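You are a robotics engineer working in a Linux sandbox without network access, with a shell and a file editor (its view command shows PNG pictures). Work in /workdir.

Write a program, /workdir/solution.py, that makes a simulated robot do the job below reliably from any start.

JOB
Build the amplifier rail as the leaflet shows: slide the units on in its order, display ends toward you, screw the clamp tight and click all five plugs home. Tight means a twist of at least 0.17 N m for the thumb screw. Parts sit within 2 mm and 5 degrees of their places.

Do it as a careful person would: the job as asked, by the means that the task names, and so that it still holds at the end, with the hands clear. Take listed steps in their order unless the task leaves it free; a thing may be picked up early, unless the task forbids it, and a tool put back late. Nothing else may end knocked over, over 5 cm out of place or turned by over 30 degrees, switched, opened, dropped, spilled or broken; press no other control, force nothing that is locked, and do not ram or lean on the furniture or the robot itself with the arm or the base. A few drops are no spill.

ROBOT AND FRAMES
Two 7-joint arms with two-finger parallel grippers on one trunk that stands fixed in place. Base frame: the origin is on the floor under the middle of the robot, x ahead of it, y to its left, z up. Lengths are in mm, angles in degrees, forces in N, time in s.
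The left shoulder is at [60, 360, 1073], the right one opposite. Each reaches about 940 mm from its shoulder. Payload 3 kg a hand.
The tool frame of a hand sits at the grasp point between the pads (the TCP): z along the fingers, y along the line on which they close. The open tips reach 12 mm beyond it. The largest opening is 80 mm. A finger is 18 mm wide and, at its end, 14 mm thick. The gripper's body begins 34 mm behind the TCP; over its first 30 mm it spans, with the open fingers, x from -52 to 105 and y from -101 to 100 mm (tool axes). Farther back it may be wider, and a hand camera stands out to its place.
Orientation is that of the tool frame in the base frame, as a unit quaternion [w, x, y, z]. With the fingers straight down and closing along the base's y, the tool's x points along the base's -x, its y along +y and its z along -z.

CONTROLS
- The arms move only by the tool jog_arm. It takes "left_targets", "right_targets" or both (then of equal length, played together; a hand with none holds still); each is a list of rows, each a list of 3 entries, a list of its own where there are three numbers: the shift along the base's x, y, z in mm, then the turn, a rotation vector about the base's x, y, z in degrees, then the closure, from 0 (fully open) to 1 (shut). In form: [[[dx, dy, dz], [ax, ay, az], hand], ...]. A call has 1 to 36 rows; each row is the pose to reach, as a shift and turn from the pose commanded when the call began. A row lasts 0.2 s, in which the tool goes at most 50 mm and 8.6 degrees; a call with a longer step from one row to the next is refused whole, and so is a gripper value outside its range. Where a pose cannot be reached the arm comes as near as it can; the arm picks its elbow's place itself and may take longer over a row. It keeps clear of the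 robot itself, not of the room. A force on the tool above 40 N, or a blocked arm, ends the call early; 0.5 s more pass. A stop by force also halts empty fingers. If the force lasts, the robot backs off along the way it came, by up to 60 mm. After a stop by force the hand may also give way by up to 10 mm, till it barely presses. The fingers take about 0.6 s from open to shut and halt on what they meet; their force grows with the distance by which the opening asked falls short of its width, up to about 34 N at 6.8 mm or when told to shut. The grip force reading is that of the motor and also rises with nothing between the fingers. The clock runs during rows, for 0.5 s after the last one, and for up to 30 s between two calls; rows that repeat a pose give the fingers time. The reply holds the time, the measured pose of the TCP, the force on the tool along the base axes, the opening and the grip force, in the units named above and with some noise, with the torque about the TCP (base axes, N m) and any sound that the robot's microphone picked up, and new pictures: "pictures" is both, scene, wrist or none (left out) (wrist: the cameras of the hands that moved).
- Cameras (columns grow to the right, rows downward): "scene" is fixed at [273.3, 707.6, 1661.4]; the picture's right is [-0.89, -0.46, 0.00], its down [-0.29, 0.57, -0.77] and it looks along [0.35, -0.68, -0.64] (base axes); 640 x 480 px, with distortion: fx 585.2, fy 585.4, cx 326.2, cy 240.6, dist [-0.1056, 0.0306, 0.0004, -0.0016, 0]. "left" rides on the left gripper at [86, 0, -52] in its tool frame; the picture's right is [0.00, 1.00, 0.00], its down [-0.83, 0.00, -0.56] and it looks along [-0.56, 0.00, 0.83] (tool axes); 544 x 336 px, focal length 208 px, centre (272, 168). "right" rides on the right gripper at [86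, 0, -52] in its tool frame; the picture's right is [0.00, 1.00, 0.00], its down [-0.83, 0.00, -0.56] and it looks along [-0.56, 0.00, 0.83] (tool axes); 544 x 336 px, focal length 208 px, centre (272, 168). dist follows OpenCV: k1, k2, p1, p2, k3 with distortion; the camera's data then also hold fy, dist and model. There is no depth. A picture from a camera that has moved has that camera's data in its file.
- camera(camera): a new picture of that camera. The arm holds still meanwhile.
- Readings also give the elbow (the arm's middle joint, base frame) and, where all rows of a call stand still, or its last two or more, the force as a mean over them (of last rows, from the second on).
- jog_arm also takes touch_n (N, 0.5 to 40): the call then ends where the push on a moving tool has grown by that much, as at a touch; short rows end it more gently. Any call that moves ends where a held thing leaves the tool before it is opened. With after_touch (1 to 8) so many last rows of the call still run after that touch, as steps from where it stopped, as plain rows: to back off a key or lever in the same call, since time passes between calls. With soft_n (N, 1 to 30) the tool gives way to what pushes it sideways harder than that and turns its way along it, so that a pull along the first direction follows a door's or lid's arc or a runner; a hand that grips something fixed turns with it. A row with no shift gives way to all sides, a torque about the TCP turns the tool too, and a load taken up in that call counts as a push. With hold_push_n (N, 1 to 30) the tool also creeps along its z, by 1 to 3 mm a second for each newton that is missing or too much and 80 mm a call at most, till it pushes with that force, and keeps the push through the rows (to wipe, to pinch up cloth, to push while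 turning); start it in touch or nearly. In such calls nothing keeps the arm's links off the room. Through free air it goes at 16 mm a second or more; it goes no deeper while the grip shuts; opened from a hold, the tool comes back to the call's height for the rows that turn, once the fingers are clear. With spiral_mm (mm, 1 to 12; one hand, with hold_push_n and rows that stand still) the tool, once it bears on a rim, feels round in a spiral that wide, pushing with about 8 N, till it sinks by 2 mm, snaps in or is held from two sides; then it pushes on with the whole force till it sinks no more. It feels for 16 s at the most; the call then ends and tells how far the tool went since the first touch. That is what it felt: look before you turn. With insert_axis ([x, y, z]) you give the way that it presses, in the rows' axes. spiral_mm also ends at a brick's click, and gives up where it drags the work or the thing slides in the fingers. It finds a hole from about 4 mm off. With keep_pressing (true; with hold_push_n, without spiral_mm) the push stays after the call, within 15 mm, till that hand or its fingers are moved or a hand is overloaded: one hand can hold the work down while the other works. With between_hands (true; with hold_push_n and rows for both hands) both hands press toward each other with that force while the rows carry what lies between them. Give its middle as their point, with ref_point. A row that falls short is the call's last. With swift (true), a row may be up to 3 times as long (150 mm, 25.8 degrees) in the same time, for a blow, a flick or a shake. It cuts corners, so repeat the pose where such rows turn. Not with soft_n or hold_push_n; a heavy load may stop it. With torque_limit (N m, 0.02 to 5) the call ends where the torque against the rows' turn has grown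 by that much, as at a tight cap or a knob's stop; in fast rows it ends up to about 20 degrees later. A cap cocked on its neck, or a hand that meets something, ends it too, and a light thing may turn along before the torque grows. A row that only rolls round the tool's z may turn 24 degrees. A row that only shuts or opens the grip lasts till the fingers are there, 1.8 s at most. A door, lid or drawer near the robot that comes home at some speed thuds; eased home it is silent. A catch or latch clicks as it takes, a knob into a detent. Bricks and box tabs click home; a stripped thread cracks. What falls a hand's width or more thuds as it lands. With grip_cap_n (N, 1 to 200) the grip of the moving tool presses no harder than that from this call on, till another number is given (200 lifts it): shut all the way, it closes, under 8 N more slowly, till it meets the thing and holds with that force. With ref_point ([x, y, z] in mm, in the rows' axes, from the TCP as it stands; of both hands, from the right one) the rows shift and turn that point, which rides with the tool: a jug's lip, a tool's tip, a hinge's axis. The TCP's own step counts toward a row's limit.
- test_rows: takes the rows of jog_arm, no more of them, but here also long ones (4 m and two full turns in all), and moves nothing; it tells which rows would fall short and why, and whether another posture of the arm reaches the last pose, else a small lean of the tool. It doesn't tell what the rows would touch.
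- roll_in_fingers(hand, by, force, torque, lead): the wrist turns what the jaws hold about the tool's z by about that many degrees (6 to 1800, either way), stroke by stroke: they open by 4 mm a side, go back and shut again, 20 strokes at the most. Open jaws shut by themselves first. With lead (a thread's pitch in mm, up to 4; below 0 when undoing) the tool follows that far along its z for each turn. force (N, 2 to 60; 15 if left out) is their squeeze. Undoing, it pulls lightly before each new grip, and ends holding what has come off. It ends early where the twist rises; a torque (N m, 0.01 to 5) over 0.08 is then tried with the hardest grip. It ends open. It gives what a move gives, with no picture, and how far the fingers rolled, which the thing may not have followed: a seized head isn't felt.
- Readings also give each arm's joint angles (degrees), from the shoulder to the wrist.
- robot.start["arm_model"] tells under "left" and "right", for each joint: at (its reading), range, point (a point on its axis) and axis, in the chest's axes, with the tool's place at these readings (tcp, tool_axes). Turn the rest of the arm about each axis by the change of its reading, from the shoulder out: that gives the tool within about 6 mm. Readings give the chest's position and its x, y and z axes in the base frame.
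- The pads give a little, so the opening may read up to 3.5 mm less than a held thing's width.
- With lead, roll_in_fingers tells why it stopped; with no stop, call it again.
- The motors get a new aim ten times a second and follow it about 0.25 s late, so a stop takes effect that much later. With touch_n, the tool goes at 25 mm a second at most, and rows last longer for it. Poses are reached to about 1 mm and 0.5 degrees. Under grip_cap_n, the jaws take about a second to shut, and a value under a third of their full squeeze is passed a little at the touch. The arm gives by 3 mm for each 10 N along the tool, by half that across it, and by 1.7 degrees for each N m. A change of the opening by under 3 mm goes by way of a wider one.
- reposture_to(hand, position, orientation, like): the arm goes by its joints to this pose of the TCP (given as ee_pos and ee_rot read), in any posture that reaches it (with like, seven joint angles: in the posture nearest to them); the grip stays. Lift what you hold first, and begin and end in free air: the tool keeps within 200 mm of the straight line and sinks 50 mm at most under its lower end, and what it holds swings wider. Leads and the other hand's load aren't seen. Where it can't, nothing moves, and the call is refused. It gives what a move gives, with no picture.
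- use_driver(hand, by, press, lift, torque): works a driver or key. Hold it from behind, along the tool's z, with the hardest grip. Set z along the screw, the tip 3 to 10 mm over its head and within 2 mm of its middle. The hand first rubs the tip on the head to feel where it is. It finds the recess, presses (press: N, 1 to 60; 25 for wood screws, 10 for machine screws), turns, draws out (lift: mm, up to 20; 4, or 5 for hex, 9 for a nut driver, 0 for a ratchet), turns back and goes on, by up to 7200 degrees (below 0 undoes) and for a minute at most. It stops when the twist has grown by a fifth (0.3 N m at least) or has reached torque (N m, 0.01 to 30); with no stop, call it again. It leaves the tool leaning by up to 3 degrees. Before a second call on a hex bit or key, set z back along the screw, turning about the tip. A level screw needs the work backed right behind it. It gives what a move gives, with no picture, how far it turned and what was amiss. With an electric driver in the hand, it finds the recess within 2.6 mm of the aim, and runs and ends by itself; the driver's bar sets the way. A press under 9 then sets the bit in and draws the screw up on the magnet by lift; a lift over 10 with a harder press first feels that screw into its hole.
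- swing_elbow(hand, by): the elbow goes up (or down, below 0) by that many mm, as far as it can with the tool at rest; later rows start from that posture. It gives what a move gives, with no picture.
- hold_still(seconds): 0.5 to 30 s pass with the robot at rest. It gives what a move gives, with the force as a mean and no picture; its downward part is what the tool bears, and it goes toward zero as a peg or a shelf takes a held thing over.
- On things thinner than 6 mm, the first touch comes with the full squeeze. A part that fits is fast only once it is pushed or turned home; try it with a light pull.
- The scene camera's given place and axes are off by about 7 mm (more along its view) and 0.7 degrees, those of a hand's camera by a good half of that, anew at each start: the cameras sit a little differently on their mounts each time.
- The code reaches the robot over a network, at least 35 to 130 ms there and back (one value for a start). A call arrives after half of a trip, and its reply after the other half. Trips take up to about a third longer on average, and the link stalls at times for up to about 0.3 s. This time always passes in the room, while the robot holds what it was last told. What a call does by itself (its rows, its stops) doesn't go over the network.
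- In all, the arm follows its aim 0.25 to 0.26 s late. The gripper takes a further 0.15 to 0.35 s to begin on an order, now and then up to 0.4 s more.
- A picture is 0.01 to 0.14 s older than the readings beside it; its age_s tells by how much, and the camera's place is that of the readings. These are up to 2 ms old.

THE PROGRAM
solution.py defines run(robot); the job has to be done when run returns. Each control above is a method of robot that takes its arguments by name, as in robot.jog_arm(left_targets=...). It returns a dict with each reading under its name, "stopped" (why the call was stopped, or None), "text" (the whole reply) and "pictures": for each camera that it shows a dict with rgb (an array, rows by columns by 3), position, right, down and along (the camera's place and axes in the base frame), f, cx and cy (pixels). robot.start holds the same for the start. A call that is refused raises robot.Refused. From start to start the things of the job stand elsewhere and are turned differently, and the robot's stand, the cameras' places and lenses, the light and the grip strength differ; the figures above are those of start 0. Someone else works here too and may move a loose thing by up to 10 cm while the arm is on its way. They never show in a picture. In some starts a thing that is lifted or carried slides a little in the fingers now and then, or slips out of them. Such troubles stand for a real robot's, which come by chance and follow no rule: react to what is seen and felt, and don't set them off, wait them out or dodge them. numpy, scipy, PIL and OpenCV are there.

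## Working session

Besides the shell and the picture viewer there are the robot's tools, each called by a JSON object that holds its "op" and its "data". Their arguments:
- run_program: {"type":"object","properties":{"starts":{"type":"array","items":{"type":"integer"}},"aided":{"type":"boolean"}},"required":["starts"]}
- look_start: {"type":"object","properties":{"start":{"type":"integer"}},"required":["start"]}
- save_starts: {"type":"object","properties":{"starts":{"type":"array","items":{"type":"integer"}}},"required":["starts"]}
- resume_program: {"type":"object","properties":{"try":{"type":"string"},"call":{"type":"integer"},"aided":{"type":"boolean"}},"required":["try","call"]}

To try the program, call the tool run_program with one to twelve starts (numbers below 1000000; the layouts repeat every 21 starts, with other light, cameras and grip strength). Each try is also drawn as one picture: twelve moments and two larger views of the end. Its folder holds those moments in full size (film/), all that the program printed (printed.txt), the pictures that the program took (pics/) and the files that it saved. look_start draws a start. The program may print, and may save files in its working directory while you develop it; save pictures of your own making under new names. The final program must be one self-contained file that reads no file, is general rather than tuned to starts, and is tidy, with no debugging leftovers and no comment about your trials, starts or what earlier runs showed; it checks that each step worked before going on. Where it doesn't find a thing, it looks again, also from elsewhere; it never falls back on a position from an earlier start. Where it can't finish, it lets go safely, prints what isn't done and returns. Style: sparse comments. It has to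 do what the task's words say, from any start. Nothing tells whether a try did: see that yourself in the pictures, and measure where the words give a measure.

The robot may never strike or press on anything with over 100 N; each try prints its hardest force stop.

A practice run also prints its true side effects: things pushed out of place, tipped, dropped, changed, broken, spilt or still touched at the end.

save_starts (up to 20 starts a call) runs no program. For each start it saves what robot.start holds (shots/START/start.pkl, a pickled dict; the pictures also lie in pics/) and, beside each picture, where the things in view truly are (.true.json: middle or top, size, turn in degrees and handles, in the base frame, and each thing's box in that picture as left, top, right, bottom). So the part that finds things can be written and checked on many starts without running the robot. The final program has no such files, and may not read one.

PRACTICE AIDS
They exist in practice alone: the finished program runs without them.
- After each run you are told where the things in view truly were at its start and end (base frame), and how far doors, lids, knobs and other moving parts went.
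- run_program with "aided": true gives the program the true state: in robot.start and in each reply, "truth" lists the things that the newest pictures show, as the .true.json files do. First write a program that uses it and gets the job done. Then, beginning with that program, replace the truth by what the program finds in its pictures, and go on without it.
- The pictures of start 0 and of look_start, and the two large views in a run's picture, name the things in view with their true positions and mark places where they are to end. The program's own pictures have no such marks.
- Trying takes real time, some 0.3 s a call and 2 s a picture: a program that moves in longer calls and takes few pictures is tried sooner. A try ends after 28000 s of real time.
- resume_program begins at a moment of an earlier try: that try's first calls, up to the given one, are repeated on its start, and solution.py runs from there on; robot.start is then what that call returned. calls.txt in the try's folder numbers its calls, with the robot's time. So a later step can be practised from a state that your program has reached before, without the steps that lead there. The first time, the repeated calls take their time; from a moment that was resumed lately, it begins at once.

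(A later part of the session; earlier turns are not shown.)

```bash
cd /workdir; cat src/a_base.py src/b_shapes.py
```

```text
"""Builds the amplifier rail: units, end clamp, thumb screw and plugs."""
import contextlib
import functools
import itertools
from collections import Counter

import cv2
import numpy as np
from scipy import ndimage
from scipy.spatial.transform import Rotation

X, Y, Z = np.eye(3)


# ---------------------------------------------------------------- poses

def turn(axis, degrees):
    return Rotation.from_rotvec(np.asarray(axis, float) * degrees, degrees=True).as_matrix()


def rotvec(R):
    return Rotation.from_matrix(R).as_rotvec(degrees=True)


def unit(v):
    return v / np.linalg.norm(v, axis=-1, keepdims=True)


def heading(v):
    return float(np.degrees(np.arctan2(v[1], v[0])))


def angle(a, b):
    return float(np.degrees(np.arccos(np.clip(unit(a) @ unit(b), -1, 1))))


class Pose:
    def __init__(self, p=(0, 0, 0), R=np.eye(3)):
        self.p, self.R = np.array(p, float), np.array(R, float)

    def __mul__(self, other):
        return Pose(self(other.p), self.R @ other.R)

    def __call__(self, points):
        return np.asarray(points, float) @ self.R.T + self.p

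    def local(self, points):
        return (np.asarray(points, float) - self.p) @ self.R

    def inv(self):
        return Pose(-self.p @ self.R, self.R.T)

    def moved(self, shift):
        return Pose(self.p + shift, self.R)

    def apart(self, other):
        return np.linalg.norm(self.p - other.p), np.linalg.norm(rotvec(self.R @ other.R.T))


DOWN = np.diag([-1.0, 1.0, -1.0])


# ---------------------------------------------------------------- shapes

class Shape:
    """Boxes and round parts about z, with points along the edges that a picture shows."""

    def __init__(self, step=2.5):
        self.step, self.rounds, self.colours = step, [], []
        self.lo, self.hi, self.points, self.tangents = (np.zeros((0, 3)) for _ in range(4))

    def line(self, *corners):
        for a, b in zip(np.array(corners[:-1], float), np.array(corners[1:], float)):
            count = max(1, round(np.linalg.norm(b - a) / self.step))
            share = (np.arange(count)[:, None] + 1) / (count + 1)
            self.points = np.vstack([self.points, a + share * (b - a)])
            self.tangents = np.vstack([self.tangents, np.tile(unit(b - a), (count, 1))])
        return self

    def frame(self, x, y, z):
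        return self.line(*[(x[i], y[j], z) for i, j in ((0, 0), (1, 0), (1, 1), (0, 1), (0, 0))])

    def ring(self, radius, z, x=0.0, y=0.0):
        a = np.linspace(0, 2 * np.pi, max(8, round(6.3 * radius / self.step)), endpoint=False)
        c, s = np.cos(a), np.sin(a)
        self.points = np.vstack([self.points, np.c_[x + radius * c, y + radius * s, z + 0 * a]])
        self.tangents = np.vstack([self.tangents, np.c_[-s, c, 0 * a]])
        return self

    def solid(self, x, y, z, colour=None):
        self.lo = np.vstack([self.lo, [min(x), min(y), min(z)]])
        self.hi = np.vstack([self.hi, [max(x), max(y), max(z)]])
        self.colours.append(colour)
        return self

    def box(self, x, y, z, colour=None, floor=True):
        for i, j in itertools.product(x, y):
            self.line((i, j, z[0]), (i, j, z[1]))
        if floor:
            self.frame(x, y, z[0])
        return self.frame(x, y, z[1]).solid(x, y, z, colour)

    def patch(self, x, y, z):
        return self.frame(x, y, z).solid(x, y, (z - 1, z + 0.2), "hole")

    def round(self, radius, z, colour=None):
        self.rounds.append((radius, z))
        for a, b in ((0.94, 0.34), (0.71, 0.71), (0.34, 0.94)):
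            self.solid(span(2 * a * radius), span(2 * b * radius), z, colour)
        return self.ring(radius, z[0]).ring(radius, z[1])

    def depth(self, points):
        """How far the points lie outside the shape."""
        out = np.maximum(self.lo - points[:, None], points[:, None] - self.hi)
        return (np.linalg.norm(np.maximum(out, 0), axis=2) + np.minimum(out.max(2), 0)).min(1)

    def corners(self):
        return np.array([c for lo, hi in zip(self.lo, self.hi) for c in itertools.product(*zip(lo, hi))])

    def probes(self):
        return np.vstack([self.points, self.corners, (self.lo + self.hi) / 2])

    def middle(self):
        return (self.lo.min(0) + self.hi.max(0)) / 2

    def size(self):
        return self.hi.max(0) - self.lo.min(0)

    def radius(self):
        return np.linalg.norm(self.size) / 2

    def outline(self, eye):
        points, tangents = [self.points], [self.tangents]
        for radius, z in self.rounds:
            heights = np.arange(z[0] + 1, z[1], self.step / 2)
            spread = np.arccos(min(1.0, radius / (np.hypot(*eye[:2]) + 1e-9)))
            for a in np.arctan2(eye[1], eye[0]) + np.array([spread, -spread]):
                points.append(heights[:, None] * Z + [radius * np.cos(a), radius * np.sin(a), 0])
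                tangents.append(np.tile(Z, (len(heights), 1)))
        return np.vstack(points), np.vstack(tangents)


def span(width, middle=0.0):
    return middle - width / 2, middle + width / 2


def slack(mm, degrees, axes=np.eye(3), lever=(0, 0, 0)):
    """How firmly a fit keeps a pose, from its spreads along and about these axes at the end of the lever."""
    rows = np.block([[axes.T, np.radians(np.cross(lever, axes.T))], [np.zeros((3, 3)), axes.T]])
    rows /= np.r_[np.broadcast_to(mm, 3), np.broadcast_to(degrees, 3)][:, None]
    return rows.T @ rows


FLAT = slack([20, 20, 0.01], [0.01, 0.01, 30])
FREE = slack(10, 20)
MOUNT_SLACK = slack(3, 0.5)


class Thing:
    def __init__(self, name, shape, pose, give=FLAT):
        self.name, self.shape, self.pose, self.slack = name, shape, pose, give
        self.support = self.seen = self.score = 0
        self.trusted = self.reversed = False

    @property
    def middle(self):
        return self.pose(self.shape.middle)

    @property
    def quality(self):
        return self.score + self.support

    def at(self, pose):
        return Thing(self.name, self.shape, pose, self.slack)


def gap(a, b, beyond=30.0):
    """The distance between two things, where it is under the given one."""
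    if b.shape.depth(b.pose.local(a.middle[None]))[0] - a.shape.radius > beyond:
        return beyond
    ab = b.pose.inv() * a.pose
    return min(b.shape.depth(ab(a.shape.probes)).min(), a.shape.depth(ab.local(b.shape.probes)).min())


def fingers(tool, opening):
    out = []
    for side in (1, -1):
        root = tool * Pose([0, side * opening / 2, 0], turn(Z, 90 - 90 * side))
        out += [Thing("finger", FINGER_TIP, root), Thing("finger", FINGER_STEM, root * STEM)]
    return out


FINGER_TIP = Shape(3).box(span(18), (0, 14.5), (-9, 12))
FINGER_STEM = Shape(4).box(span(22), (-5, 5), (-40, 0))
STEM = Pose([0, 11, -7], turn(X, 25))
HAND = (Shape(6).box(span(54), span(202), (-112, -35)).box((-53, -27), span(34), (-83, -46))
        .box((27, 92), span(26), (-105, -76)))
CAMERA = Shape(6).box(span(25), span(27), span(27))
CAMERA_PLACE = Pose([94.3, 0, -66.2], turn(Y, -34))
DOT = Shape().solid(span(1), span(1), span(1))


def slider(width, length, height, colour):
    """A body with the slot that runs on the rail."""
    x = span(width)
    shape = Shape(3).box(x, span(length), (0, height), colour, floor=False)
    for k in (1, -1):
        end, hook = k * length / 2, k * 14.5
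        shape.line((x[0], hook, 0), (x[0], end, 0), (x[1], end, 0), (x[1], hook, 0))
        shape.line((k * x[1], -17, SLOT), (k * x[1], 17, SLOT))
    return shape


def amplifier(colour):
    shape = slider(12, 72, 36, colour).patch(span(6.6), span(12.6, SOCKET), 36)
    return shape.frame(span(10), (-34, 6), 37.6).solid(span(10), (-34, 6), (36, 37.6), "display")


def end_unit():
    """It has no display, but the same seam as the others on the side of the sockets."""
    shape = slider(12, 72, 36, "black").line((-6, 11, SLOT), (-6, 11, 36), (6, 11, 36), (6, 11, SLOT))
    return shape.line((-6, 11, 26.5), (-6, 36, 26.5)).line((6, 11, 26.5), (6, 36, 26.5))


def plug(width, length, colour, screws):
    body = Shape(2).box(span(width), span(length), (TONGUE, 24), colour)
    for y in screws:
        body.ring(1.3, 24, 0, y)
    return body.box(span(width - 4), span(length - 6), (0, TONGUE), colour)


def rail_shape():
    shape = Shape(4).solid((-27, 179.8), span(96), (0, PLATE), "plate")
    shape.box((-11, 0), span(51.4), (PLATE, 46.3), "yellow", floor=False)
    for x in (-27, 179.8):
        shape.line((x, -40, PLATE), (x, 40, PLATE))
    for k in (1, -1):
        shape.line((-19, k * 48, PLATE), (171.8, k * 48, PLATE))
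        shape.line((0, k * 17.5, FLANGE), (120.4, k * 17.5, FLANGE), (127.7, k * 13.4, FLANGE))
        shape.line((0, k * 12, FLANGE), (120.4, k * 12, FLANGE))
        shape.solid((0, 120.4), (k * 12, k * 17.5), (FLANGE - 1, FLANGE), "steel")
        shape.solid((0, 165), (k * 12, k * 13.4), (PLATE, FLANGE), "steel")
        shape.ring(3.3, 9, -17.6, k * 39).ring(3.3, 9, 170.3, k * 39)
    shape.line((108, -30, PLATE), (116.5, -34.2, PLATE), (116.5, -25.8, PLATE), (108, -30, PLATE))
    return shape.ring(7.5, 20.2, BOSS).solid(span(13, BOSS), span(13), (PLATE, 20.2), "orange")


def leaflet_shape():
    shape = Shape(8).solid(span(420), (0, 25), (0, 300), "white")
    for x in (-210, -201, -100.5, 0, 100.5, 201, 210):
        shape.line((x, 0, 10), (x, 0, 185))
    for z in (1, 8, 95):
        shape.line((-205, 0, z), (205, 0, z))
    return shape


TABLE, PLATE, FLANGE, SLOT, SOCKET, TONGUE, BOSS = 740.0, 6.0, 21.0, 6.0, 23.0, 8.0, 93.6
SHAPES = {
    "rail": rail_shape(),
    "leaflet": leaflet_shape(),
    "board": Shape(4).box(span(136), span(110), (0, 26), "plate"),
    "gateway": slider(24, 72, 36, "grey").patch(span(8.6), span(18.6, SOCKET), 36),
    **{f"{colour} amplifier": amplifier(colour) for colour in ("blue", "red", "yellow", "teal")},
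    "end unit": end_unit(),
    "clamp": slider(18, 50, 20, "pale").ring(3.4, 20),
    "screw": Shape(2).round(12, (44, 58), "orange").round(6, (22, 44), "steel").round(3, (0, 22), "steel"),
    "green plug": plug(12, 24, "green", (-8, -4, 0, 4, 8)),
    "white plug": plug(10, 18, "pale", (-5, 0, 5)),
}
PARTS = [name for name in SHAPES if name not in ("rail", "leaflet", "board")] + ["white plug"] * 3
SLIDERS = {"gateway": 12.2, "blue amplifier": 30.3, "red amplifier": 42.4, "yellow amplifier": 54.4,
           "teal amplifier": 66.5, "end unit": 78.5, "clamp": 93.5}

# The bench, the walls around it and the room that the assembly takes, in the rail's frame.
LANE = (Shape(6).solid((0, 168), span(76), (PLATE + 1, 72)).solid((-4, 168), span(116), (27, 72))
        .solid((84, 168), span(96), (17, 27)))
BENCH = Shape().solid((-325, 603), (-220, 375), (-40, 0))
WALLS = (Shape().solid((613, 700), (-900, 450), (0, 1500)).solid((-900, 700), (375, 450), (0, 1500))
         .solid((491, 613), (-1200, -335), (0, 1500)))
```

```bash
cd /workdir; cat src/e_arm.py src/g_bench.py
```

```text
# ---------------------------------------------------------------- arms

class Trouble(Exception):
    """A step did not go as planned; the part, if one is given, has to be looked for again."""

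    def __init__(self, text, part=None):
        super().__init__(text)
        self.part = part


def pointing(yaw, lean=(0, 0, 0)):
    return turn(lean, 1) @ turn(Z, yaw) @ DOWN


def pad_axes(R):
    """Level along the pads, across them, and up along them."""
    level = unit(np.cross(R[:, 1], Z))
    return np.array([level, R[:, 1], np.cross(level, R[:, 1])]).T


def raised(tool, mm):
    return tool.moved(mm * pad_axes(tool.R)[:, 2])


class Arm:
    def __init__(self, robot, side):
        self.robot, self.side, self.sign = robot, side, 1 if side == "left" else -1
        self.model, self.chest = robot.start["arm_model"][side], np.array(robot.start["chest position"])
        self.shoulder, self.axes = self.chest + self.model["point"][0], unit(np.array(self.model["axis"]))
        self.mount, self.closure = np.zeros(6), 0.0
        self.load = self.hold = None
        self.take(robot.start)
        self.aim = self.pose
        self.lens = self.pose.inv() * camera_pose(robot.start["pictures"][side])
        self.home = Pose([350, 500, 1000] if side == "left" else [600, -350, 940], DOWN)

    def take(self, reply):
        read = {key[len(self.side) + 1:]: value for key, value in reply.items() if key.startswith(self.side)}
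        self.pose = Pose(read["ee_pos"], Rotation.from_quat(np.roll(read["ee_rot"], -1)).as_matrix())
        self.force, self.opening = np.array(read["contact_force"]), read["grip_width"]
        self.joints, self.elbow = np.array(read["joint angles"]), np.array(read["elbow"])
        self.text = reply["text"]
        return reply.get("stopped")

    def neutral(self, point):
        """The hand's yaw there with the last joint in the middle of its range."""
        return heading(point - self.shoulder) - 45 * self.sign

    def stance(self, pose):
        """The fingers' lean, and their yaw counted within the last joint's range."""
        down = pose.R[:, 2]
        lean = unit(np.cross(-Z, down) + 1e-12) * angle(-Z, down)
        middle = self.neutral(pose.p)
        off = (heading(turn(lean, -1) @ -pose.R[:, 0]) - middle + 180) % 360 - 180
        return lean, middle + off, off

    def wrist(self, pose):
        return pose(88 * unit(pose.local(self.shoulder) * [1, 1, 0]) - 207 * Z)

    def stretch(self, pose):
        return np.linalg.norm(self.wrist(pose) - self.shoulder)

    def reaches(self, pose):
        return pose.R[2, 2] < -0.5 and 250 < self.stretch(pose) < 712 and abs(self.stance(pose)[2]) < 158

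    def chain(self, joints):
        """The tool's pose, the joints' places and how the tool follows each joint."""
        link, places, axes = Pose(self.chest), [], []
        turns = turn(self.axes * (joints - self.model["at"])[:, None], 1)
        for point, axis, R in zip(np.array(self.model["point"]), self.axes, turns):
            places.append(link(point))
            axes.append(link.R @ axis)
            link = link * Pose(point - R @ point, R)
        tool = link * Pose(self.model["tcp"], np.transpose(self.model["tool_axes"]))
        return tool, np.array(places), np.hstack([np.radians(np.cross(axes, tool.p - places)), axes]).T

    def follow(self, joints, pose):
        """The joints after a short step to the pose: the arm takes the smallest change."""
        for _ in range(2):
            tool, _, J = self.chain(joints)
            joints = joints + J.T @ np.linalg.solve(J @ J.T + 0.003 * np.eye(6), np.r_[pose.p - tool.p, rotvec(pose.R @ tool.R.T)])
        return joints

    def predictable(self, before, joints):
        """Tells whether a step keeps off the joints' limits and off postures in which the elbow may swing out."""
        low, high = np.transpose(self.model["range"])
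        lined_up = joints[1] < 22 and abs(joints[2]) > 45
        return ((low + 3 < joints) & (joints < high - 3)).all() and np.abs(joints - before).max() < 30 and not lined_up

    def swivel(self, joints, degrees):
        """The joints with the elbow swung in toward the trunk and the tool where it was."""
        tool = self.chain(joints)[0]
        for _ in range(abs(degrees) // 5):
            idle = np.linalg.svd(self.chain(joints)[2])[2][-1]
            joints = self.follow(joints + 5 * idle * np.sign(idle[2] * self.sign * degrees), tool)
        return joints

    def links(self, joints):
        """The elbow and the forearm as balls."""
        elbow, wrist = self.chain(joints)[1][3:5]
        return [(Thing("arm", DOT, Pose(elbow + k * (wrist - elbow))), 125 if k == 0 else 68) for k in (0, 0.25, 0.5, 0.75, 1)]

    def pieces(self, pose, opening):
        """The pieces of the hand, each with the room that it needs."""
        hand = [(Thing("hand", HAND, pose), 2), (Thing("hand", CAMERA, pose * CAMERA_PLACE), 2)]
        wrist = [(Thing("arm", DOT, Pose(p)), 62) for p in (pose(-160 * Z), pose(-220 * Z), self.wrist(pose))]
        return [(finger, 0) for finger in fingers(pose, opening)] + hand + wrist

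    def steps(self, poses, mm=45.0, degrees=8.0, start=None):
        out = [start or self.aim]
        for goal in poses:
            a = out[-1]
            (lean0, yaw0, _), (lean1, yaw1, _) = self.stance(a), self.stance(goal)
            swing = np.hypot(np.linalg.norm(lean1 - lean0), yaw1 - yaw0) * 1.05
            count = int(max(1, np.ceil(np.linalg.norm(goal.p - a.p) / mm), np.ceil(swing / degrees)))
            for k in np.arange(1, count + 1) / count:
                R = pointing(yaw0 + k * (yaw1 - yaw0), lean0 + k * (lean1 - lean0))
                out.append(Pose(a.p + k * (goal.p - a.p), R))
        return out[1:]

    def rows(self, poses):
        rows = [[(p.p - self.aim.p).tolist(), rotvec(p.R @ self.aim.R.T).tolist(), self.closure] for p in poses]
        return {f"{self.side}_targets": rows}

    def move(self, *poses, mm=45.0, degrees=8.0, rest=0, **options):
        """Goes through the poses; tells why it was stopped, if it was."""
        steps = self.steps(poses, mm, degrees)
        steps += steps[-1:] * rest
        while steps:
            count = 1 + sum(1 for _ in itertools.takewhile(lambda p: p.apart(self.aim)[1] < 160, steps[1:36]))
            stopped = self.take(self.robot.jog_arm(**self.rows(steps[:count]), **options))
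            self.aim, steps = steps[count - 1], steps[count:]
            if stopped or "hold_push_n" in options or max(self.pose.apart(self.aim)) > 10:
                self.aim = self.pose
                return stopped or "the arm fell short"
        return None

    def go(self, *poses, **options):
        stopped = self.move(*poses, **options)
        if stopped:
            raise Trouble(stopped)

    def true(self, pose):
        """The aim that leads to the pose if the arm stays as far off its aim as it is now."""
        return Pose(pose.p + self.aim.p - self.pose.p, pose.R @ self.pose.R.T @ self.aim.R)

    def settle(self, pose):
        self.go(self.true(pose), mm=5, rest=1, touch_n=6)
        for _ in range(2):
            if self.pose.apart(pose)[0] > 0.4:
                self.go(self.true(pose), rest=1)

    def grip(self, opening):
        self.closure = float(np.clip(1 - opening / 80, 0, 1))
        self.move(self.aim, rest=2)

    def holding(self):
        return bool(self.load) and self.closure == 1 and -4.5 < self.opening - self.hold.width < 1.5

    def load_pose(self):
        return self.pose * self.hold.pose.inv()

    def tuck(self, degrees):
        like = self.swivel(self.joints, degrees).tolist()
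        turned = np.roll(Rotation.from_matrix(self.aim.R).as_quat(), 1).tolist()
        self.take(self.robot.reposture_to(hand=self.side, position=self.aim.p.tolist(), orientation=turned, like=like))
        self.aim = self.pose

    def roll(self, degrees, torque, lead):
        """Turns a screw's head in strokes; tells whether it reached the torque."""
        self.take(self.robot.roll_in_fingers(hand=self.side, by=float(degrees), force=60, torque=torque, lead=lead))
        self.aim, self.closure = self.pose, 1 - self.opening / 80
        return "rose to the torque" in self.text

    def look(self):
        picture = self.robot.camera(camera=self.side)["pictures"][self.side]
        self.pose = camera_pose(picture) * self.lens.inv()
        return View(picture, self.mount, self.pose, self.opening)


# ---------------------------------------------------------------- the bench

# Where each hand looks from, in the rail's frame: x, y and yaw.
TOUR = {
    "right": [(120, 10, 240), (340, -40, 230), (300, -140, 70), (420, -70, 100), (440, 70, 90), (300, 50, 30), (60, -120, 60)],
    "left": [(-30, -130, 70), (-120, -20, -10), (-200, -60, -80), (-230, 40, 70), (-200, -130, 100), (-70, -90, 140)],
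}


class Bench:
    """What is known about the things on the bench, and the moves that find out more."""

    def __init__(self, robot):
        self.robot, self.left, self.right = robot, Arm(robot, "left"), Arm(robot, "right")
        self.rail, self.room, self.fittings, self.mounted, self.loose = None, [], [], [], []
        self.chance = np.random.default_rng(0)

    @property
    def things(self):
        return self.fittings + self.mounted + self.loose

    def beside(self, part):
        return [thing for thing in self.things if thing is not part]

    def around(self, part=None):
        return self.beside(part) + self.room

    def missing(self):
        known = self.mounted + self.loose + [arm.load for arm in (self.left, self.right) if arm.load]
        return list((Counter(PARTS) - Counter(thing.name for thing in known)).elements())

    # moving

    def swing_for(self, arm, way):
        """How far the elbow has to be swung in for the arm to pass along the way; None if nothing helps."""
        tall = [thing for thing in self.around() if thing.name in ("leaflet", "walls")]
        steps = arm.steps(way[1:], 40, 10, way[0])
        for pose in steps:
            load = [(arm.load.at(pose * arm.hold.pose.inv()), 0)] if arm.load else []
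            if arm.stretch(pose) > 716 or in_the_way(arm.pieces(pose, arm.opening) + load, tall, -3):
                return None
        first = arm.joints
        for pose in arm.steps(way[:1]):
            first = arm.follow(first, pose)
        for swing in (0, 35, -35, 70, -70, 105, -105):
            joints = arm.swivel(first, swing)
            for pose in steps:
                before, joints = joints, arm.follow(joints, pose)
                if not arm.predictable(before, joints) or in_the_way(arm.links(joints), tall + self.room[:1], 0):
                    break
            else:
                return swing
        return None

    def route(self, arm, goal, onward=()):
        """A way up over everything, across and down that keeps off the leaflet and the walls, and its swing."""
        tops = [thing.pose(thing.shape.corners)[:, 2].max() for thing in self.things if thing.name != "leaflet"]
        hull = np.vstack([HULL, arm.hold.pose.local(arm.load.shape.corners)]) if arm.load else HULL
        hang = max(-(hull @ pose.R[2]).min() for pose in arm.steps([goal], 1000, 15) + [arm.aim])
        height = max(tops + [TABLE + (85 if self.missing() else 45)]) + 12 + hang
        up, over = (Pose([*pose.p[:2], max(height, pose.p[2])], pose.R) for pose in (arm.aim, goal))
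        ways = [[up, over, goal]]
        for lo, hi in (((-150, -150, 130), (400, 20, 300)), ((0, -150, 130), (300, -60, 300))) if self.rail else ():
            inner = [Pose(self.rail.pose(np.clip(self.rail.pose.local(end.p), lo, hi)), end.R) for end in (up, over)]
            ways.append([up, *inner, over, goal])
        for way in ways:
            swing = self.swing_for(arm, way + list(onward))
            if swing is not None:
                return way, swing
        return None

    def travel(self, arm, goal, short=0.0, onward=(), opening=None):
        """Goes to the goal, or stays that much above it."""
        other = self.left if arm is self.right else self.right
        if goal is not arm.home and other.aim.apart(other.home)[0] > 40:
            self.travel(other, other.home)
        way, swing = self.route(arm, goal, onward) or ([], 0)
        if not way:
            raise Trouble("no free way for the arm")
        if swing or opening:
            arm.go(way[0].moved(20 * Z * bool(swing)))
            arm.closure = 1 - opening / 80 if opening else arm.closure
        for _ in range(abs(swing) // 35):
            arm.tuck(35 * np.sign(swing))
        goal = goal.moved(short * Z)
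        over = way[-2].moved(max(0, goal.p[2] - way[-2].p[2]) * Z)
        slow = min(over.p[2] - goal.p[2], 50) if goal.p[2] < TABLE + 140 else 0
        arm.go(*way[bool(swing):-2], over, goal.moved(slow * Z), mm=30 if arm.load else 45, rest=1)
        if slow:
            arm.go(goal, mm=5, rest=1, touch_n=8)

    # looking

    def look(self, arm):
        view = arm.look()
        bare = grid(np.arange(-310, 590, 8), np.arange(-210, 200, 8), [0.2])
        bare = self.rail.pose(bare) if self.rail else grid(np.arange(560, 850, 8), np.arange(-500, 200, 8), [TABLE])
        bare = bare[view.shows(bare)]
        bare = bare[view.shows(bare, self.things)]
        if len(bare) < 20:
            raise Trouble("the bench is not in view")
        paint(view, view.project(bare))
        if self.rail:
            ground = self.rail.pose.local(view.ground())
            view.on_bench = ((ground > BENCH.lo + 6) & (ground < BENCH.hi - 6))[..., :2].all(2)
        return view

    def look_from(self, arm, pose, jitter=0.0):
        pose = Pose(pose.p + self.chance.uniform(-jitter, jitter, 3), turn(Z, self.chance.uniform(-jitter, jitter)) @ pose.R)
        while arm.stretch(pose) > 700:
            pose = pose.moved(10 * unit((arm.shoulder - pose.p) * [1, 1, 0]))
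        if not self.route(arm, pose):
            return []
        self.travel(arm, pose, opening=80)
        return [self.look(arm)]

    def tour(self, arm, jitter=0.0):
        poses = [self.rail.pose * Pose([x, y, 160], pointing(yaw)) for x, y, yaw in TOUR[arm.side]]
        return [view for pose in poses for view in self.look_from(arm, pose, jitter)]

    def views_of(self, target, count=3, height=150):
        """Pictures of a spot from different sides."""
        arm = self.right if self.rail.pose.local(target)[0] > -110 else self.left
        options, yaws, views = [], [], []
        for yaw in np.arange(0, 360, 30) + self.chance.uniform(0, 30):
            for back in range(0, 300, 25):
                inward = unit((arm.shoulder - target) * [1, 1, 0] + 400 * arm.sign * -Y)
                pose = Pose(np.r_[target[:2], TABLE + height] + back * inward, pointing(yaw))
                x, y, z = (pose * arm.lens).local(target)
                if abs(x) < 0.9 * z and -0.55 * z < y < 0.4 * z and fits(arm, pose, 80, self.around(), 10):
                    options.append((back, arm.stance(pose)[1], pose))
                    break

        def drawback(option):
            back, yaw, _ = option
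            return back + sum(max(0, 80 - abs(yaw - used)) * 3 for used in yaws) + 0.2 * abs(yaw - arm.stance(arm.aim)[1])

        while options and len(views) < count:
            _, yaw, pose = options.pop(np.argmin([drawback(option) for option in options]))
            views += self.look_from(arm, pose)
            yaws.append(yaw)
        return views

    # finding

    def find_rail(self, jitter):
        self.rail, self.right.mount[:] = None, 0
        self.travel(self.left, self.left.home)
        poses = [Pose([x, y, TABLE + 165], pointing(yaw)) for x, y, yaw in ((600, -220, 0), (690, -70, -70), (690, -180, 80))]
        views = [view for pose in poses for view in self.look_from(self.right, pose, jitter)]
        for spot in spots_for("rail", views, ((560, 950), (-500, 200)), [])[:5]:
            rail = search_at("rail", spot, views, [])
            if rail and calibrate(rail, views) > CLEAR:
                self.rail, self.fittings, self.right.home = rail, [rail], rail.pose * Pose([350, -90, 190], pointing(90))
                self.room = [Thing("bench", BENCH, rail.pose), Thing("walls", WALLS, rail.pose)]
                return views
            self.right.mount[:] = 0
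        raise Trouble("the rail was not found")

    def survey(self, jitter):
        views, more = self.find_rail(jitter) + self.tour(self.right, jitter), self.tour(self.left, jitter)
        with_rail = [view for view in more if view.inside(view.project(self.rail.middle))]
        if len(with_rail) < 2 or calibrate(self.rail.at(self.rail.pose), with_rail) < PLAUSIBLE:
            raise Trouble("the left camera does not show the rail")
        views += more
        self.fittings.append(find_leaflet(self.rail, views))
        board = find("board", views, self.area(), self.fittings)
        if not board or self.fittings[-1].support < 0.25:
            raise Trouble("the leaflet or the plug board was not found")
        self.fittings.append(board)
        self.take_stock(views, self.area())
        if self.missing():
            self.look_all_over(15)

    def area(self, middle=None, radius=150):
        corners = self.rail.pose(BENCH.corners)
        lo, hi = corners.min(0) + 10, corners.max(0) - 10
        if middle is not None:
            lo, hi = np.maximum(lo, middle - radius), np.minimum(hi, middle + radius)
        return np.c_[lo, hi][:2]

    def take_stock(self, views, area):
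        """Forgets the loose parts that the pictures do not bear out, and looks for the missing ones."""
        doubted = []
        for part in self.loose[:]:
            others = self.beside(part)
            near = best_views(part.middle, views, others)
            if len(near) > 1 and (np.abs(part.middle[:2] - area.mean(1)) < np.ptp(area, axis=1) / 2).all():
                again = part.at(part.pose)
                fit([again], near, others, (3, 2, 1.5))
                if rate(again, near) < 0.9:
                    self.loose.remove(part)
                    doubted += [again] * int(again.quality > 0.6)
        for name in self.missing():
            found = [part for part in doubted if part.name == name and possible(part, self.things)]
            found += filter(None, [find(name, views, area, self.things)])
            if found:
                self.loose.append(max(found, key=lambda part: part.quality))

    def look_all_over(self, jitter):
        self.take_stock(self.tour(self.right, jitter) + self.tour(self.left, jitter), self.area())

    def look_for(self, name):
        for jitter in (10, 25):
            if name in self.missing():
                self.look_all_over(jitter)
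```

```bash
cd /workdir; cat src/h_handle.py
```

```text
# ---------------------------------------------------------------- handling loose parts

class Handler(Bench):
    """Plans how to take parts, and moves them to where they can be taken for mounting."""

    def __init__(self, robot):
        super().__init__(robot)
        self.todo = list(PLACES)

    @property
    def lane(self):
        return Thing("lane", LANE, self.rail.pose)

    def seat(self, place, out=0.0, yaw=0.0):
        return self.rail.pose * place.pose(out, yaw)

    def assembly(self, places):
        return [Thing(place.name, SHAPES[place.name], self.seat(place)) for place in places]

    # planning

    @functools.cache
    def ways_in(self, place):
        """The grips and yaws that leave the right hand room all along the way into the place."""
        arm, things = self.right, self.fittings + self.room + self.assembly(PLACES[:PLACES.index(place)])
        for margin in (2.5, 1):
            ways = []
            for grip in mounting_grips(place.name):
                yaws = [yaw for yaw in place.yaws if all(
                    grip.fits(arm, self.seat(place, out, yaw), things, margin) for out in (place.released, place.length))]
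                if yaws:
                    ways.append((grip, min(yaws, key=lambda yaw: abs(arm.stance(self.seat(place, 0, yaw) * grip.pose)[2]))))
            if ways:
                return sorted(ways, key=lambda way: abs(arm.stance(self.seat(place, 0, way[1]) * way[0].pose)[2]) > 100)
        return []

    def mounting(self, part, things, margin):
        """The grips and yaws with which the part can go from where it lies into its place."""
        place = next(place for place in self.todo if place.name == part.name)
        return ((grip, yaw) for grip, yaw in self.ways_in(place) if grip.fits(self.right, part.pose, things, margin)
                and self.route(self.right, grip.tool(part.pose))
                and self.route(self.right, grip.tool(self.seat(place, place.length, yaw))))

    def holds(self, part, ways, rest, pedestal, things, margin):
        """The arms and grips that can take the part and set it down in that rest."""
        tried = set()
        for grip in ways:
            R = rest @ grip.pose.R
            height = drop(part.shape, rest) + rest[2] @ (grip.pose.p - part.shape.middle)
            if R[2, 2] > -0.55 or abs(R[2, 1]) > 0.35 or height < headroom(R, pedestal - margin) - 0.01:
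                continue
            for arm in (self.right, self.left):
                kind = (arm, grip.twist, *np.round(R.ravel(), 1))
                if kind not in tried and grip.fits(arm, part.pose, things + [part] * bool(grip.twist), margin):
                    tried.add(kind)
                    if self.route(arm, grip.tool(part.pose)):
                        yield arm, grip

    def spots(self, part, pedestal):
        """Where a part can be set down: on the plug board, or at the roomiest spots of the bench."""
        if pedestal:
            return self.fittings[-1].pose([[x, 0, pedestal] for x in (0, -30, 30)])
        points, out = self.rail.pose(grid(np.arange(-240, 451, 15), np.arange(-150, 150, 15), [0])), []
        things = [thing for thing in self.around(part) + [self.lane] if thing.name != "bench"]
        room = np.min([thing.shape.depth(thing.pose.local(points + 12 * Z)) for thing in things], 0)
        far = np.maximum(np.linalg.norm((points - self.right.shoulder)[:, :2], axis=1) - 720, 0)
        for i in np.argsort(0.04 * np.linalg.norm(points - part.middle, axis=1) + 0.3 * far - np.minimum(room, 80)):
            if len(out) < 16 and all(np.linalg.norm(points[i] - spot) > 50 for spot in out):
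                out.append(points[i])
        return out

    def landings(self, arm, part, grip, rest, spots, margin):
        """The part as it would lie where the hand can set it down in that rest."""
        things, grip = self.around(part), Grip(grip.pose, grip.width)
        for spot in spots:
            near = [thing for thing in things + [self.lane] if thing.shape.depth(thing.pose.local([spot]))[0] > 0.5]
            turns = [turn(Z, yaw) @ rest for yaw in range(0, 360, 20)]
            poses = [Pose(spot + drop(part.shape, R) * Z - R @ part.shape.middle, R) for R in turns]
            for pose in sorted(poses, key=lambda pose: abs(arm.stance(pose * grip.pose)[2])):
                moved = Thing(part.name, part.shape, pose)
                if grip.fits(arm, pose, things, margin) and not in_the_way([(moved, 12)], near, 0):
                    yield moved

    def plan_shift(self, part, margin, ways):
        """An arm, a grip and a new pose from which the part is ready for mounting, or nearer to being so."""
        things, now = self.around(part), askew(part.name, part.pose.R)
        ranked = sorted(rests(part.name), key=lambda rest: askew(part.name, rest))
        spots = {pedestal: self.spots(part, pedestal) for pedestal in ((0,) if part.name == "screw" else (0, BOARD_TOP))}
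        later = things + [self.lane]

        def ready(moved):
            return any(self.mounting(moved, later, MARGINS[0]))

        def turnable(moved):
            better, ways = [rest for rest in ranked if askew(part.name, rest) < now - 30], grips(moved)
            return not better or any(any(self.holds(moved, ways, rest, max(spots), things, MARGINS[0])) for rest in better)

        for low, high, good in ((-1, 1, ready), (-1, now - 30, bool), (now - 30, now + 30, turnable)):
            for rest, pedestal in itertools.product(ranked, spots):
                if not low < askew(part.name, rest) < high or pedestal and askew(part.name, rest) > now - 30:
                    continue
                for arm, grip in itertools.islice(self.holds(part, ways, rest, pedestal, things, margin), 8):
                    for moved in itertools.islice(self.landings(arm, part, grip, rest, spots[pedestal], margin), 60):
                        if good(moved) and self.route(arm, moved.pose * grip.pose):
                            return arm, grip, moved.pose
        return None

    # taking and setting down

    def hover(self, arm, part, grip, margin):
        """Opens the hand over the part and looks whether it still lies there."""
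        tool = grip.tool(part.pose)
        self.travel(arm, raised(tool, 45), onward=[tool], opening=grip.opening(margin))
        view = self.look(arm)
        seen = Thing(part.name, part.shape, part.pose, FLAT if part.slack is FLAT else slack([2, 2, 0.6], 2))
        fit([seen], [view], self.beside(part), (4, 3, 2, 2, 1.5, 1.5))
        if rate(seen, [view]) > 0.6 and seen.pose.apart(part.pose)[0] < 5:
            part.pose = seen.pose
        elif not part.trusted:
            raise Trouble(f"the {part.name} is not where it was", part)
        part.trusted = False
        return seen, view

    def grasp(self, arm, part, grip):
        tool = grip.tool(part.pose)
        arm.go(raised(tool, 28), mm=5, rest=1, touch_n=6)
        arm.settle(raised(tool, 24))
        if arm.move(arm.true(tool), mm=3, rest=1, touch_n=4) and arm.pose.apart(tool)[0] > 2:
            arm.move(raised(arm.aim, 30), mm=5)
            raise Trouble(f"the fingers met something by the {part.name}", part)
        arm.grip(0)
        arm.load, arm.hold = part, Grip(grip.pose * Pose(tool.local(arm.pose.p) * [1, 0, 1]), grip.width)
        self.loose.remove(part)
        if not arm.holding():
            raise Trouble(f"the {part.name} is not between the fingers")

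    def pick(self, arm, part, grip, margin):
        seen, view = self.hover(arm, part, grip, margin)
        twin = best_twin(seen.at(seen.pose), [view], self.beside(part))
        if twin.quality > max(seen.quality + 0.06, PLAUSIBLE) and part.slack is FLAT and not part.reversed:
            part.pose, part.reversed = twin.pose, True
            raise Trouble(f"the {part.name} lies the other way round")
        self.grasp(arm, part, grip)
        arm.go(arm.aim.moved(15 * Z), mm=4, touch_n=10)

    def check_hold(self, arm):
        """Finds how the part sits in the fingers now; it is likelier to have sunk than to have gone sideways."""
        view, part = arm.look(), arm.load
        pose, axes = arm.load_pose(), pad_axes(arm.pose.R)
        sunk, shifted = (Thing(part.name, part.shape, pose, slack([mm, 1, 3], [0.5, 5, 0.5], axes, arm.pose.p - pose.p))
                         for mm in (0.1, 3))
        for guess in (sunk, shifted):
            fit([guess], [view], self.things, (6, 4, 3, 2, 2, 1.5))
        best = shifted if shifted.support > sunk.support + 0.12 else sunk
        if not arm.holding() or best.support < 0.25:
            raise Trouble(f"the {part.name} does not sit right in the fingers")
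        part.pose, part.support, arm.hold.pose = best.pose, best.support, best.pose.inv() * arm.pose
        return view

    def let_go(self, arm):
        part, part.pose = arm.load, arm.load_pose()
        arm.grip(arm.hold.opening(MARGINS[1]))
        arm.load = None
        arm.move(raised(arm.aim, 45), mm=8, rest=1)
        return part

    def put_down(self, arm, pose):
        self.travel(arm, pose * arm.hold.pose, 14)
        self.check_hold(arm)
        if not arm.hold.fits(arm, pose, self.around(), -1.5):
            raise Trouble(f"the {arm.load.name} has turned in the fingers")
        self.lower(arm, pose)

    def lower(self, arm, pose):
        arm.settle((pose * arm.hold.pose).moved(6 * Z))
        arm.move(arm.aim.moved(-12 * Z), mm=1, touch_n=2)
        part = self.let_go(arm)
        self.loose.append(Thing(part.name, part.shape, Pose([*part.pose.p[:2], pose.p[2]], pose.R)))

    def put_away(self, arm):
        """Sets the held part down at a free spot, as upright as the grip allows."""
        part, grip = arm.load, arm.hold
        for rest in sorted(rests(part.name), key=lambda rest: askew(part.name, rest)):
            if (rest @ grip.pose.R)[2, 2] < -0.5:
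                for height in (0, 4, 10):
                    spots = [spot + height * Z for spot in self.spots(part, 0)]
                    for moved in self.landings(arm, part, grip, rest, spots, MARGINS[-1]):
                        if self.route(arm, moved.pose * grip.pose):
                            self.travel(arm, moved.pose * grip.pose, 14)
                            return self.lower(arm, moved.pose.moved(-height * Z))
        raise Trouble(f"there is no room to put the {part.name} down")

    def shift(self, part, margins=MARGINS, ways=grips):
        for margin in margins:
            plan = self.plan_shift(part, margin, ways(part))
            if plan:
                arm, grip, pose = plan
                self.pick(arm, part, grip, margin)
                self.put_down(arm, pose)
                return True
        return False

    def clear_lane(self):
        """Moves away the parts that would be in the way of the assembly or hemmed in by it."""
        due, built = self.todo[0], self.assembly(self.todo)
        for _ in range(2):
            for part in sorted(self.loose, key=lambda part: gap(part, self.lane, 70)):
                room, things = gap(part, self.lane, 70), self.around(part)
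                if part.name == due.name and part is self.candidates(due)[0]:
                    continue
                small = due.name in SLIDERS and part.name not in SLIDERS
                if room < 3 or small and room < 70 and not any(self.mounting(part, things + built, MARGINS[0])):
                    self.shift(part, MARGINS if room < 3 else MARGINS[:2])

    def candidates(self, place):
        return sorted((part for part in self.loose if part.name == place.name), key=lambda part: gap(part, self.lane, 500))

    def fetch(self, place):
        """Gets a part for the place into the right hand, and tells with which yaw it is to go in."""
        for _ in range(7):
            if not self.candidates(place):
                self.look_for(place.name)
            if not self.candidates(place):
                raise Trouble(f"no {place.name} was found")
            self.clear_lane()
            part = self.candidates(place)[0]
            for margin in MARGINS:
                for grip, yaw in self.mounting(part, self.around(part), margin):
                    self.pick(self.right, part, grip, margin)
                    return yaw
                if self.shift(part, [margin]):
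                    break
            else:
                near = sorted((other for other in self.loose if other is not part), key=lambda other: gap(other, part, 100))
                if not (self.shift(part, MARGINS[1:], twisted_grips) or any(self.shift(other) for other in near if gap(other, part, 100) < 100)):
                    raise Trouble(f"the {part.name} cannot be gripped where it lies", part)
        raise Trouble(f"the {place.name} could not be made ready")
```

```bash
cd /workdir; cat src/i_job.py dev/hook.py
```

```text
# ---------------------------------------------------------------- the job

class Job(Handler):
    def __init__(self, robot):
        super().__init__(robot)
        self.started = None

    def offset(self, place, pose):
        return self.rail.pose.local(pose.p) - place.home

    def height(self, place):
        return self.offset(place, self.right.load_pose())[2]

    def align(self, views):
        """Fits the rail anew, with all that is on it, as the hand sees it from here."""
        held = [self.right.load] if self.right.load else []
        rail = Thing("rail", self.rail.shape, self.rail.pose, slack([1, 1, 0.01], [0.01, 0.01, 0.15]))
        fit([rail], views, self.beside(self.rail) + held, (3, 2, 1.5, 1.5))
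        if rail.support > 0.2:
            self.rail.pose = rail.pose
            self.mounted = self.assembly(PLACES[:len(self.mounted)])

    def seen_in(self, place, views):
        """The place's part, fitted where the pictures show it best along its way in."""
        shape = SHAPES[place.name]
        poses = [self.seat(place, out) for out in np.arange(0, place.length + 0.5)]
        scores = looks(shape).score(np.array([p.R for p in poses]), np.array([p(shape.middle) for p in poses]), views, 1)
        part = Thing(place.name, shape, poses[scores.argmax()], slack(0.5 + 3 * place.out, 1.5, self.rail.pose.R))
        fit([part], views, self.fittings + self.mounted, (3, 2, 1.5, 1.5))
        rate(part, views)
        return part

    def confirm(self, place, out=0.0, tolerance=2.0):
        """Looks whether the part that was just let go is where it should be."""
        views = [self.look(self.right)]
        self.align(views)
        part = self.seen_in(place, views)
        if part.quality < 0.6 or np.linalg.norm(self.offset(place, part.pose) - out * place.out) > tolerance:
            raise Trouble(f"the {place} is not in its place", part)
        return part

    def take(self, place):
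        """Gets the part into the right hand, over its place or where it already is on its way in."""
        arm, part, self.started = self.right, self.started, None
        if part:
            grip = next(grip for grip, yaw in self.ways_in(place) if yaw == 0)
            self.hover(arm, part, grip, MARGINS[-1])
            self.grasp(arm, part, grip)
            return 0, False
        yaw = self.fetch(place)
        mouth = self.seat(place, place.length, yaw)
        self.travel(arm, mouth * arm.hold.pose, 14, onward=[self.seat(place, place.released, yaw) * arm.hold.pose])
        self.align([self.check_hold(arm)])
        return yaw, True

    # units and clamp

    def set_on(self, place, yaw):
        arm = self.right
        for aside in (0, 0, 0.8, -0.8):
            mouth = self.seat(place, place.length, yaw).moved(aside * self.rail.pose.R[:, 1])
            arm.settle(mouth.moved(9 * Z) * arm.hold.pose)
            arm.move(arm.aim.moved(-13 * Z), mm=1, touch_n=2)
            if self.height(place) < 1.5:
                return arm.go(arm.aim.moved(0.4 * Z))
            arm.go(arm.aim.moved(8 * Z), mm=3)
            self.align([self.check_hold(arm)])
        raise Trouble(f"the {place.name} does not go onto the rail")

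    def slide(self, place):
        arm, along = self.right, self.rail.pose.R[:, 0]
        for lift in (0.8, -1.2, 0.4):
            left = self.offset(place, arm.load_pose())[0]
            if left < 7 or not arm.move(arm.aim.moved((6 - left) * along), mm=4, touch_n=10):
                arm.move(arm.aim.moved(-12 * along), mm=0.5, touch_n=8)
            left = self.offset(place, arm.load_pose())[0]
            if not arm.holding() or self.height(place) > 3.5:
                raise Trouble(f"the {place.name} does not run on the rail")
            if left < 3.5:
                return
            arm.move(arm.aim.moved(4 * along + lift * Z), mm=1, touch_n=10)
        arm.move(arm.aim.moved((place.length - left - 4) * along), mm=4, touch_n=12)
        raise Trouble(f"the {place.name} sticks on the rail")

    def slide_on(self, place):
        yaw, in_the_air = self.take(place)
        if in_the_air:
            self.set_on(place, yaw)
        self.slide(place)
        self.let_go(self.right)
        self.confirm(place)

    # screw and plugs

    def over_hole(self, place, yaw):
        """Holds the part just over its hole, as both are seen in one picture."""
        arm = self.right
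        arm.settle(self.seat(place, place.length + 5, yaw) * arm.hold.pose)
        view = self.check_hold(arm)
        self.align([view])
        base = next(thing for thing in self.mounted if thing.name == place.base)
        seen = Thing(base.name, base.shape, base.pose, slack([0.4, 0.7, 0.1], [0.1, 0.1, 0.4], base.pose.R))
        fit([seen], [view], self.beside(base) + [arm.load], (2, 1.5, 1.5))
        mouth = self.seat(place, place.length + 2, yaw)
        arm.settle(Pose([*seen.pose(place.home[1] * Y)[:2], mouth.p[2]], mouth.R) * arm.hold.pose)

    def lower_to(self, place, height, mm, force):
        self.right.move(self.right.aim.moved((height - self.height(place)) * Z), mm=mm, touch_n=force)

    def feel_in(self, force):
        self.right.move(self.right.aim, rest=2, hold_push_n=force, spiral_mm=3.5, insert_axis=[0, 0, -1])

    def resists(self):
        """Tells whether the held part stays put under a light pull."""
        arm, start = self.right, self.right.pose
        arm.move(start.moved(1.5 * Z), mm=0.5, rest=3)
        fast = arm.force[2] < -2.5
        arm.move(start)
        return fast

    def plug_in(self, place):
        arm, (yaw, in_the_air) = self.right, self.take(place)
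        for attempt in range(3):
            if in_the_air or attempt:
                self.over_hole(place, yaw)
                self.lower_to(place, 3, 0.7, 5)
            if self.height(place) > place.length - 1.2:
                self.feel_in(18)
            else:
                self.lower_to(place, -7, 0.7, 20)
            if "snap" in arm.text or "click" in arm.text or self.height(place) < 2 and self.resists():
                arm.go(arm.pose)
                self.let_go(arm)
                self.confirm(place)
                return
            arm.go(arm.pose.moved(8 * Z), mm=2, touch_n=8)
        raise Trouble(f"the {place} does not click home")

    def stand_screw(self, place):
        arm, (yaw, _) = self.right, self.take(place)
        for attempt in range(3):
            self.over_hole(place, yaw)
            if attempt:
                self.feel_in(6)
            self.lower_to(place, 3, 1, 3)
            if self.height(place) < place.length - 8:
                self.let_go(arm)
                return
            arm.go(arm.aim.moved(8 * Z), mm=2, touch_n=8)
        raise Trouble("the screw does not go into the clamp")

    def screw_tight(self, place):
        arm, started, self.started = self.right, self.started, None
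        if started:
            self.loose.remove(started)
        else:
            self.stand_screw(place)

        def head(out, yaw=45):
            return Pose(self.seat(place, out + 56).p, pointing(arm.neutral(self.rail.middle) + yaw))

        def height():
            return max(0.0, self.offset(place, self.confirm(place, place.released, 8).pose)[2])

        self.started = Thing("screw", SHAPES["screw"], self.seat(place, place.released))
        self.loose.append(self.started)
        self.travel(arm, head(place.released + 35), onward=[head(0), head(0, 55), head(0, -130)], opening=40)
        self.loose.remove(self.started)
        self.started, left, slips = None, height(), 0
        for _ in range(9):
            arm.settle(head(left + 18))
            arm.go(arm.true(head(left)), mm=3, touch_n=5)
            tight = arm.roll(min(360 * left + 200, 1500), 0.28 if slips < 2 else 0.22, 1.0 if left > 0.5 else 0.01)
            arm.go(arm.aim.moved(35 * Z), head(left + 35), rest=1)
            slips, left = slips + (left < 0.5), height()
            if tight and left < 1.5:
                return
        raise Trouble("the screw does not get tight", Thing("screw", SHAPES["screw"], self.seat(place, left)))

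    # the whole

    def recover(self, trouble):
        """Empties the hands and finds out where the part in question is now."""
        lost, place = [trouble.part] if trouble.part else [], self.todo[0]
        for arm in (self.left, self.right):
            start = arm.aim = arm.pose
            if arm.holding():
                if not arm.move(start.moved(25 * Z), mm=2, touch_n=6) and arm.holding():
                    self.put_away(arm)
                    continue
                arm.move(start, mm=2, touch_n=6)
            if arm.load:
                lost.append(self.let_go(arm))
        for part in lost:
            self.loose = [other for other in self.loose if other is not part]
            views = self.views_of(part.middle)
            self.take_stock(views, self.area(part.middle))
            if part.name == place.name and gap(part, self.lane, 40) < 40:
                inside = self.seen_in(place, views)
                rivals = [other for other in self.loose if other.name == part.name and gap(other, inside) < 0]
                if (rivals or part.name in self.missing()) and inside.quality > max([0.75] + [other.quality - 0.15 for other in rivals]):
                    self.loose = [other for other in self.loose if other not in rivals] + [inside]
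                    self.started = inside
            if part.name in self.missing():
                self.look_for(part.name)
            for other in self.loose:
                other.trusted |= other.name == part.name and np.linalg.norm(other.middle - part.middle) < 3

    def insist(self, step, tries):
        trouble = None
        for attempt in range(tries):
            try:
                if trouble and self.fittings[2:]:
                    self.recover(trouble)
                    if attempt % 4 == 0:
                        self.look_all_over(15)
                return step(attempt)
            except Trouble as error:
                print("Trying again:", error)
                trouble = error
        raise trouble

    def build(self):
        self.insist(lambda attempt: self.survey(15 * attempt), 3)
        while self.todo:
            place = self.todo[0]
            step = self.slide_on if place.name in SLIDERS else self.screw_tight if place.name == "screw" else self.plug_in
            self.insist(lambda _: step(place), 12)
            self.mounted += self.assembly([self.todo.pop(0)])

    def leave(self):
        for arm in (self.left, self.right):
            with contextlib.suppress(Trouble):
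                if arm.holding():
                    self.recover(Trouble(""))
            with contextlib.suppress(Trouble):
                if arm.load:
                    self.let_go(arm)
                self.travel(arm, arm.home)


def run(robot):
    job = Job(robot)
    try:
        job.build()
    except (Trouble, robot.Refused) as trouble:
        print("Gave up:", trouble)
    job.leave()
    print("Not done: " + ", ".join(map(str, job.todo)) if job.todo else "The rail is built.")


# ======== development hooks (not part of the final program)
import pickle, time, sys, traceback
np.set_printoptions(suppress=True, linewidth=170, precision=2)
TAG = ['']; COUNT = [0]; CLOCK = [0]; JOB = []; T0 = time.time(); LOGF = open('log.txt', 'w'); DEPTH = [0]
def log(*a):
    print('%6.0f' % CLOCK[0], '  ' * DEPTH[0], *a, file=LOGF, flush=True)
def loc(p):
    return JOB[0].rail.pose.local(p).round(1) if JOB and JOB[0].rail else np.round(p, 1)
def desc(t):
    if isinstance(t, Thing): return '%s@%s yaw%.0f tilt%.0f q%.2f/%.2f' % (t.name, loc(t.middle), heading(t.pose.R[:, 0]), angle(t.pose.R[:, 2], Z), t.score, t.support)
    if isinstance(t, Arm): return t.side
    if isinstance(t, Grip): return 'grip%s z%s w%.0f%s' % (t.pose.p.round(1), t.pose.R[:, 2].round(2), t.width, ' twist%d' % t.twist if t.twist else '')
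    if isinstance(t, Pose): return 'pose%s' % loc(t.p)
    if isinstance(t, View): return 'view'
    if isinstance(t, (list, tuple)): return '[' + ', '.join(desc(x) for x in t[:3]) + ']'
    return str(t)
def _look(self):
    shot = self.robot.camera(camera=self.side); picture = shot["pictures"][self.side]
    self.pose = camera_pose(picture) * self.lens.inv()
    p = {k: picture[k] for k in ('position', 'right', 'down', 'along', 'f', 'cx', 'cy')}
    j = JOB[0]; dump = lambda ts: [(t.name, t.pose.p, t.pose.R) for t in ts]
    p.update(png=cv2.imencode('.png', picture['rgb'])[1], name=TAG[0], hand=self.side, tcp=self.pose.p, R=self.pose.R, truth=shot.get('truth'), opening=self.opening, mount=self.mount.copy(), elbow=self.elbow, joints=self.joints,
             fittings=dump(j.fittings), mounted=dump(j.mounted), loose=dump(j.loose), load=dump([self.load.at(self.load_pose())] if self.load else []))
    with open('shots.pk', 'ab') as f: pickle.dump(p, f)
    if TAG[0] not in ('survey', 'find_rail'): log('pic', COUNT[0])
    COUNT[0] += 1
    return View(picture, self.mount, self.pose, self.opening)
Arm.look = _look
_take = Arm.take
def take(self, reply):
    out = _take(self, reply); CLOCK[0] = reply.get('clock', 0)
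    extra = [l for l in reply['text'].split('\n') if l.startswith(('stopped', 'heard', 'fingers', 'went', 'felt')) or not l.startswith(('left_', 'right_', 'chest', 'clock', 'truth', 'hardest', 'stops so')) and 'joints allow' not in l]
    if JOB and extra: log('>', self.side[0], loc(self.pose.p), 'load', loc(self.load_pose().p) if self.load else '', 'F', self.force, 'w', self.opening, 'elbow', loc(self.elbow)[0], '|', ' '.join(extra)[:260])
    return out
Arm.take = take
def trace(cls, name, after=None):
    f = getattr(cls, name)
    def g(self, *a, **k):
        old, t0 = TAG[0], time.process_time(); TAG[0] = name
        log(name, *[desc(x) for x in a if not (name == 'plan_shift' and isinstance(x, list))]); DEPTH[0] += 1
        try:
            r = f(self, *a, **k)
            if r is not None or after: log('=', desc(r), after(self, *a) if after else '', '%.0fs' % (time.process_time() - t0))
            return r
        except Trouble as e:
            log('!!', e); raise
        finally:
            TAG[0] = old; DEPTH[0] -= 1
    setattr(cls, name, g)
stock = lambda s, *a: '\n' + '\n'.join('           ' + desc(t) for t in s.things[:3] + s.loose) + ' missing %s mounts %s %s' % (s.missing(), s.right.mount, s.left.mount)
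for n in ('slide_on', 'screw_tight', 'plug_in', 'set_on', 'slide', 'hover', 'stand_screw', 'recover', 'plan_shift', 'put_down', 'put_away', 'look_for', 'feel_in', 'resists', 'seen_in', 'survey', 'views_of'): trace(Job, n)
trace(Job, 'take_stock', stock); trace(Arm, 'tuck', lambda s, *a: 'elbow %s' % loc(s.elbow))
trace(Job, 'grasp', lambda s, arm, *a: 'w %.1f F %s' % (arm.opening, arm.force))
trace(Job, 'check_hold', lambda s, arm: '%s %s w %.1f' % (desc(arm.load), desc(arm.hold), arm.opening))
trace(Job, 'align', lambda s, *a: '%s %.2f' % (s.rail.pose.p, heading(s.rail.pose.R[:, 0])))
trace(Job, 'over_hole', lambda s, *a: 'load %s' % loc(s.right.load_pose().p))
_rate = rate
def rate(thing, views):
    q = _rate(thing, views)
    if TAG[0] == 'hover': log('seen', desc(thing))
    return q
_init = Job.__init__
def init(self, robot):
    _init(self, robot); JOB[:] = [self]
Job.__init__ = init
_run = run
def run(robot):
    try: _run(robot)
    except Exception: print(traceback.format_exc()[-1500:]); log(traceback.format_exc())
    print('sim %.0f s, real %.0f s, cpu %.0f s, %d pics' % (CLOCK[0], time.time() - T0, time.process_time(), COUNT[0]))
_move = Arm.move
def move(self, *poses, **k):
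    q = self.joints; far = poses[-1].apart(self.aim)
    if far[0] > 60 or far[1] > 20:
        for p in self.steps(poses): q = self.follow(q, p)
    r = _move(self, *poses, **k)
    if (far[0] > 60 or far[1] > 20) and not r and np.linalg.norm(self.chain(q)[1][3] - self.elbow) > 20: log('ELBOW', self.side, 'predicted', self.chain(q)[1][3].round(), 'is', self.elbow, q.round(), self.joints.round())
    return r
Arm.move = move
```

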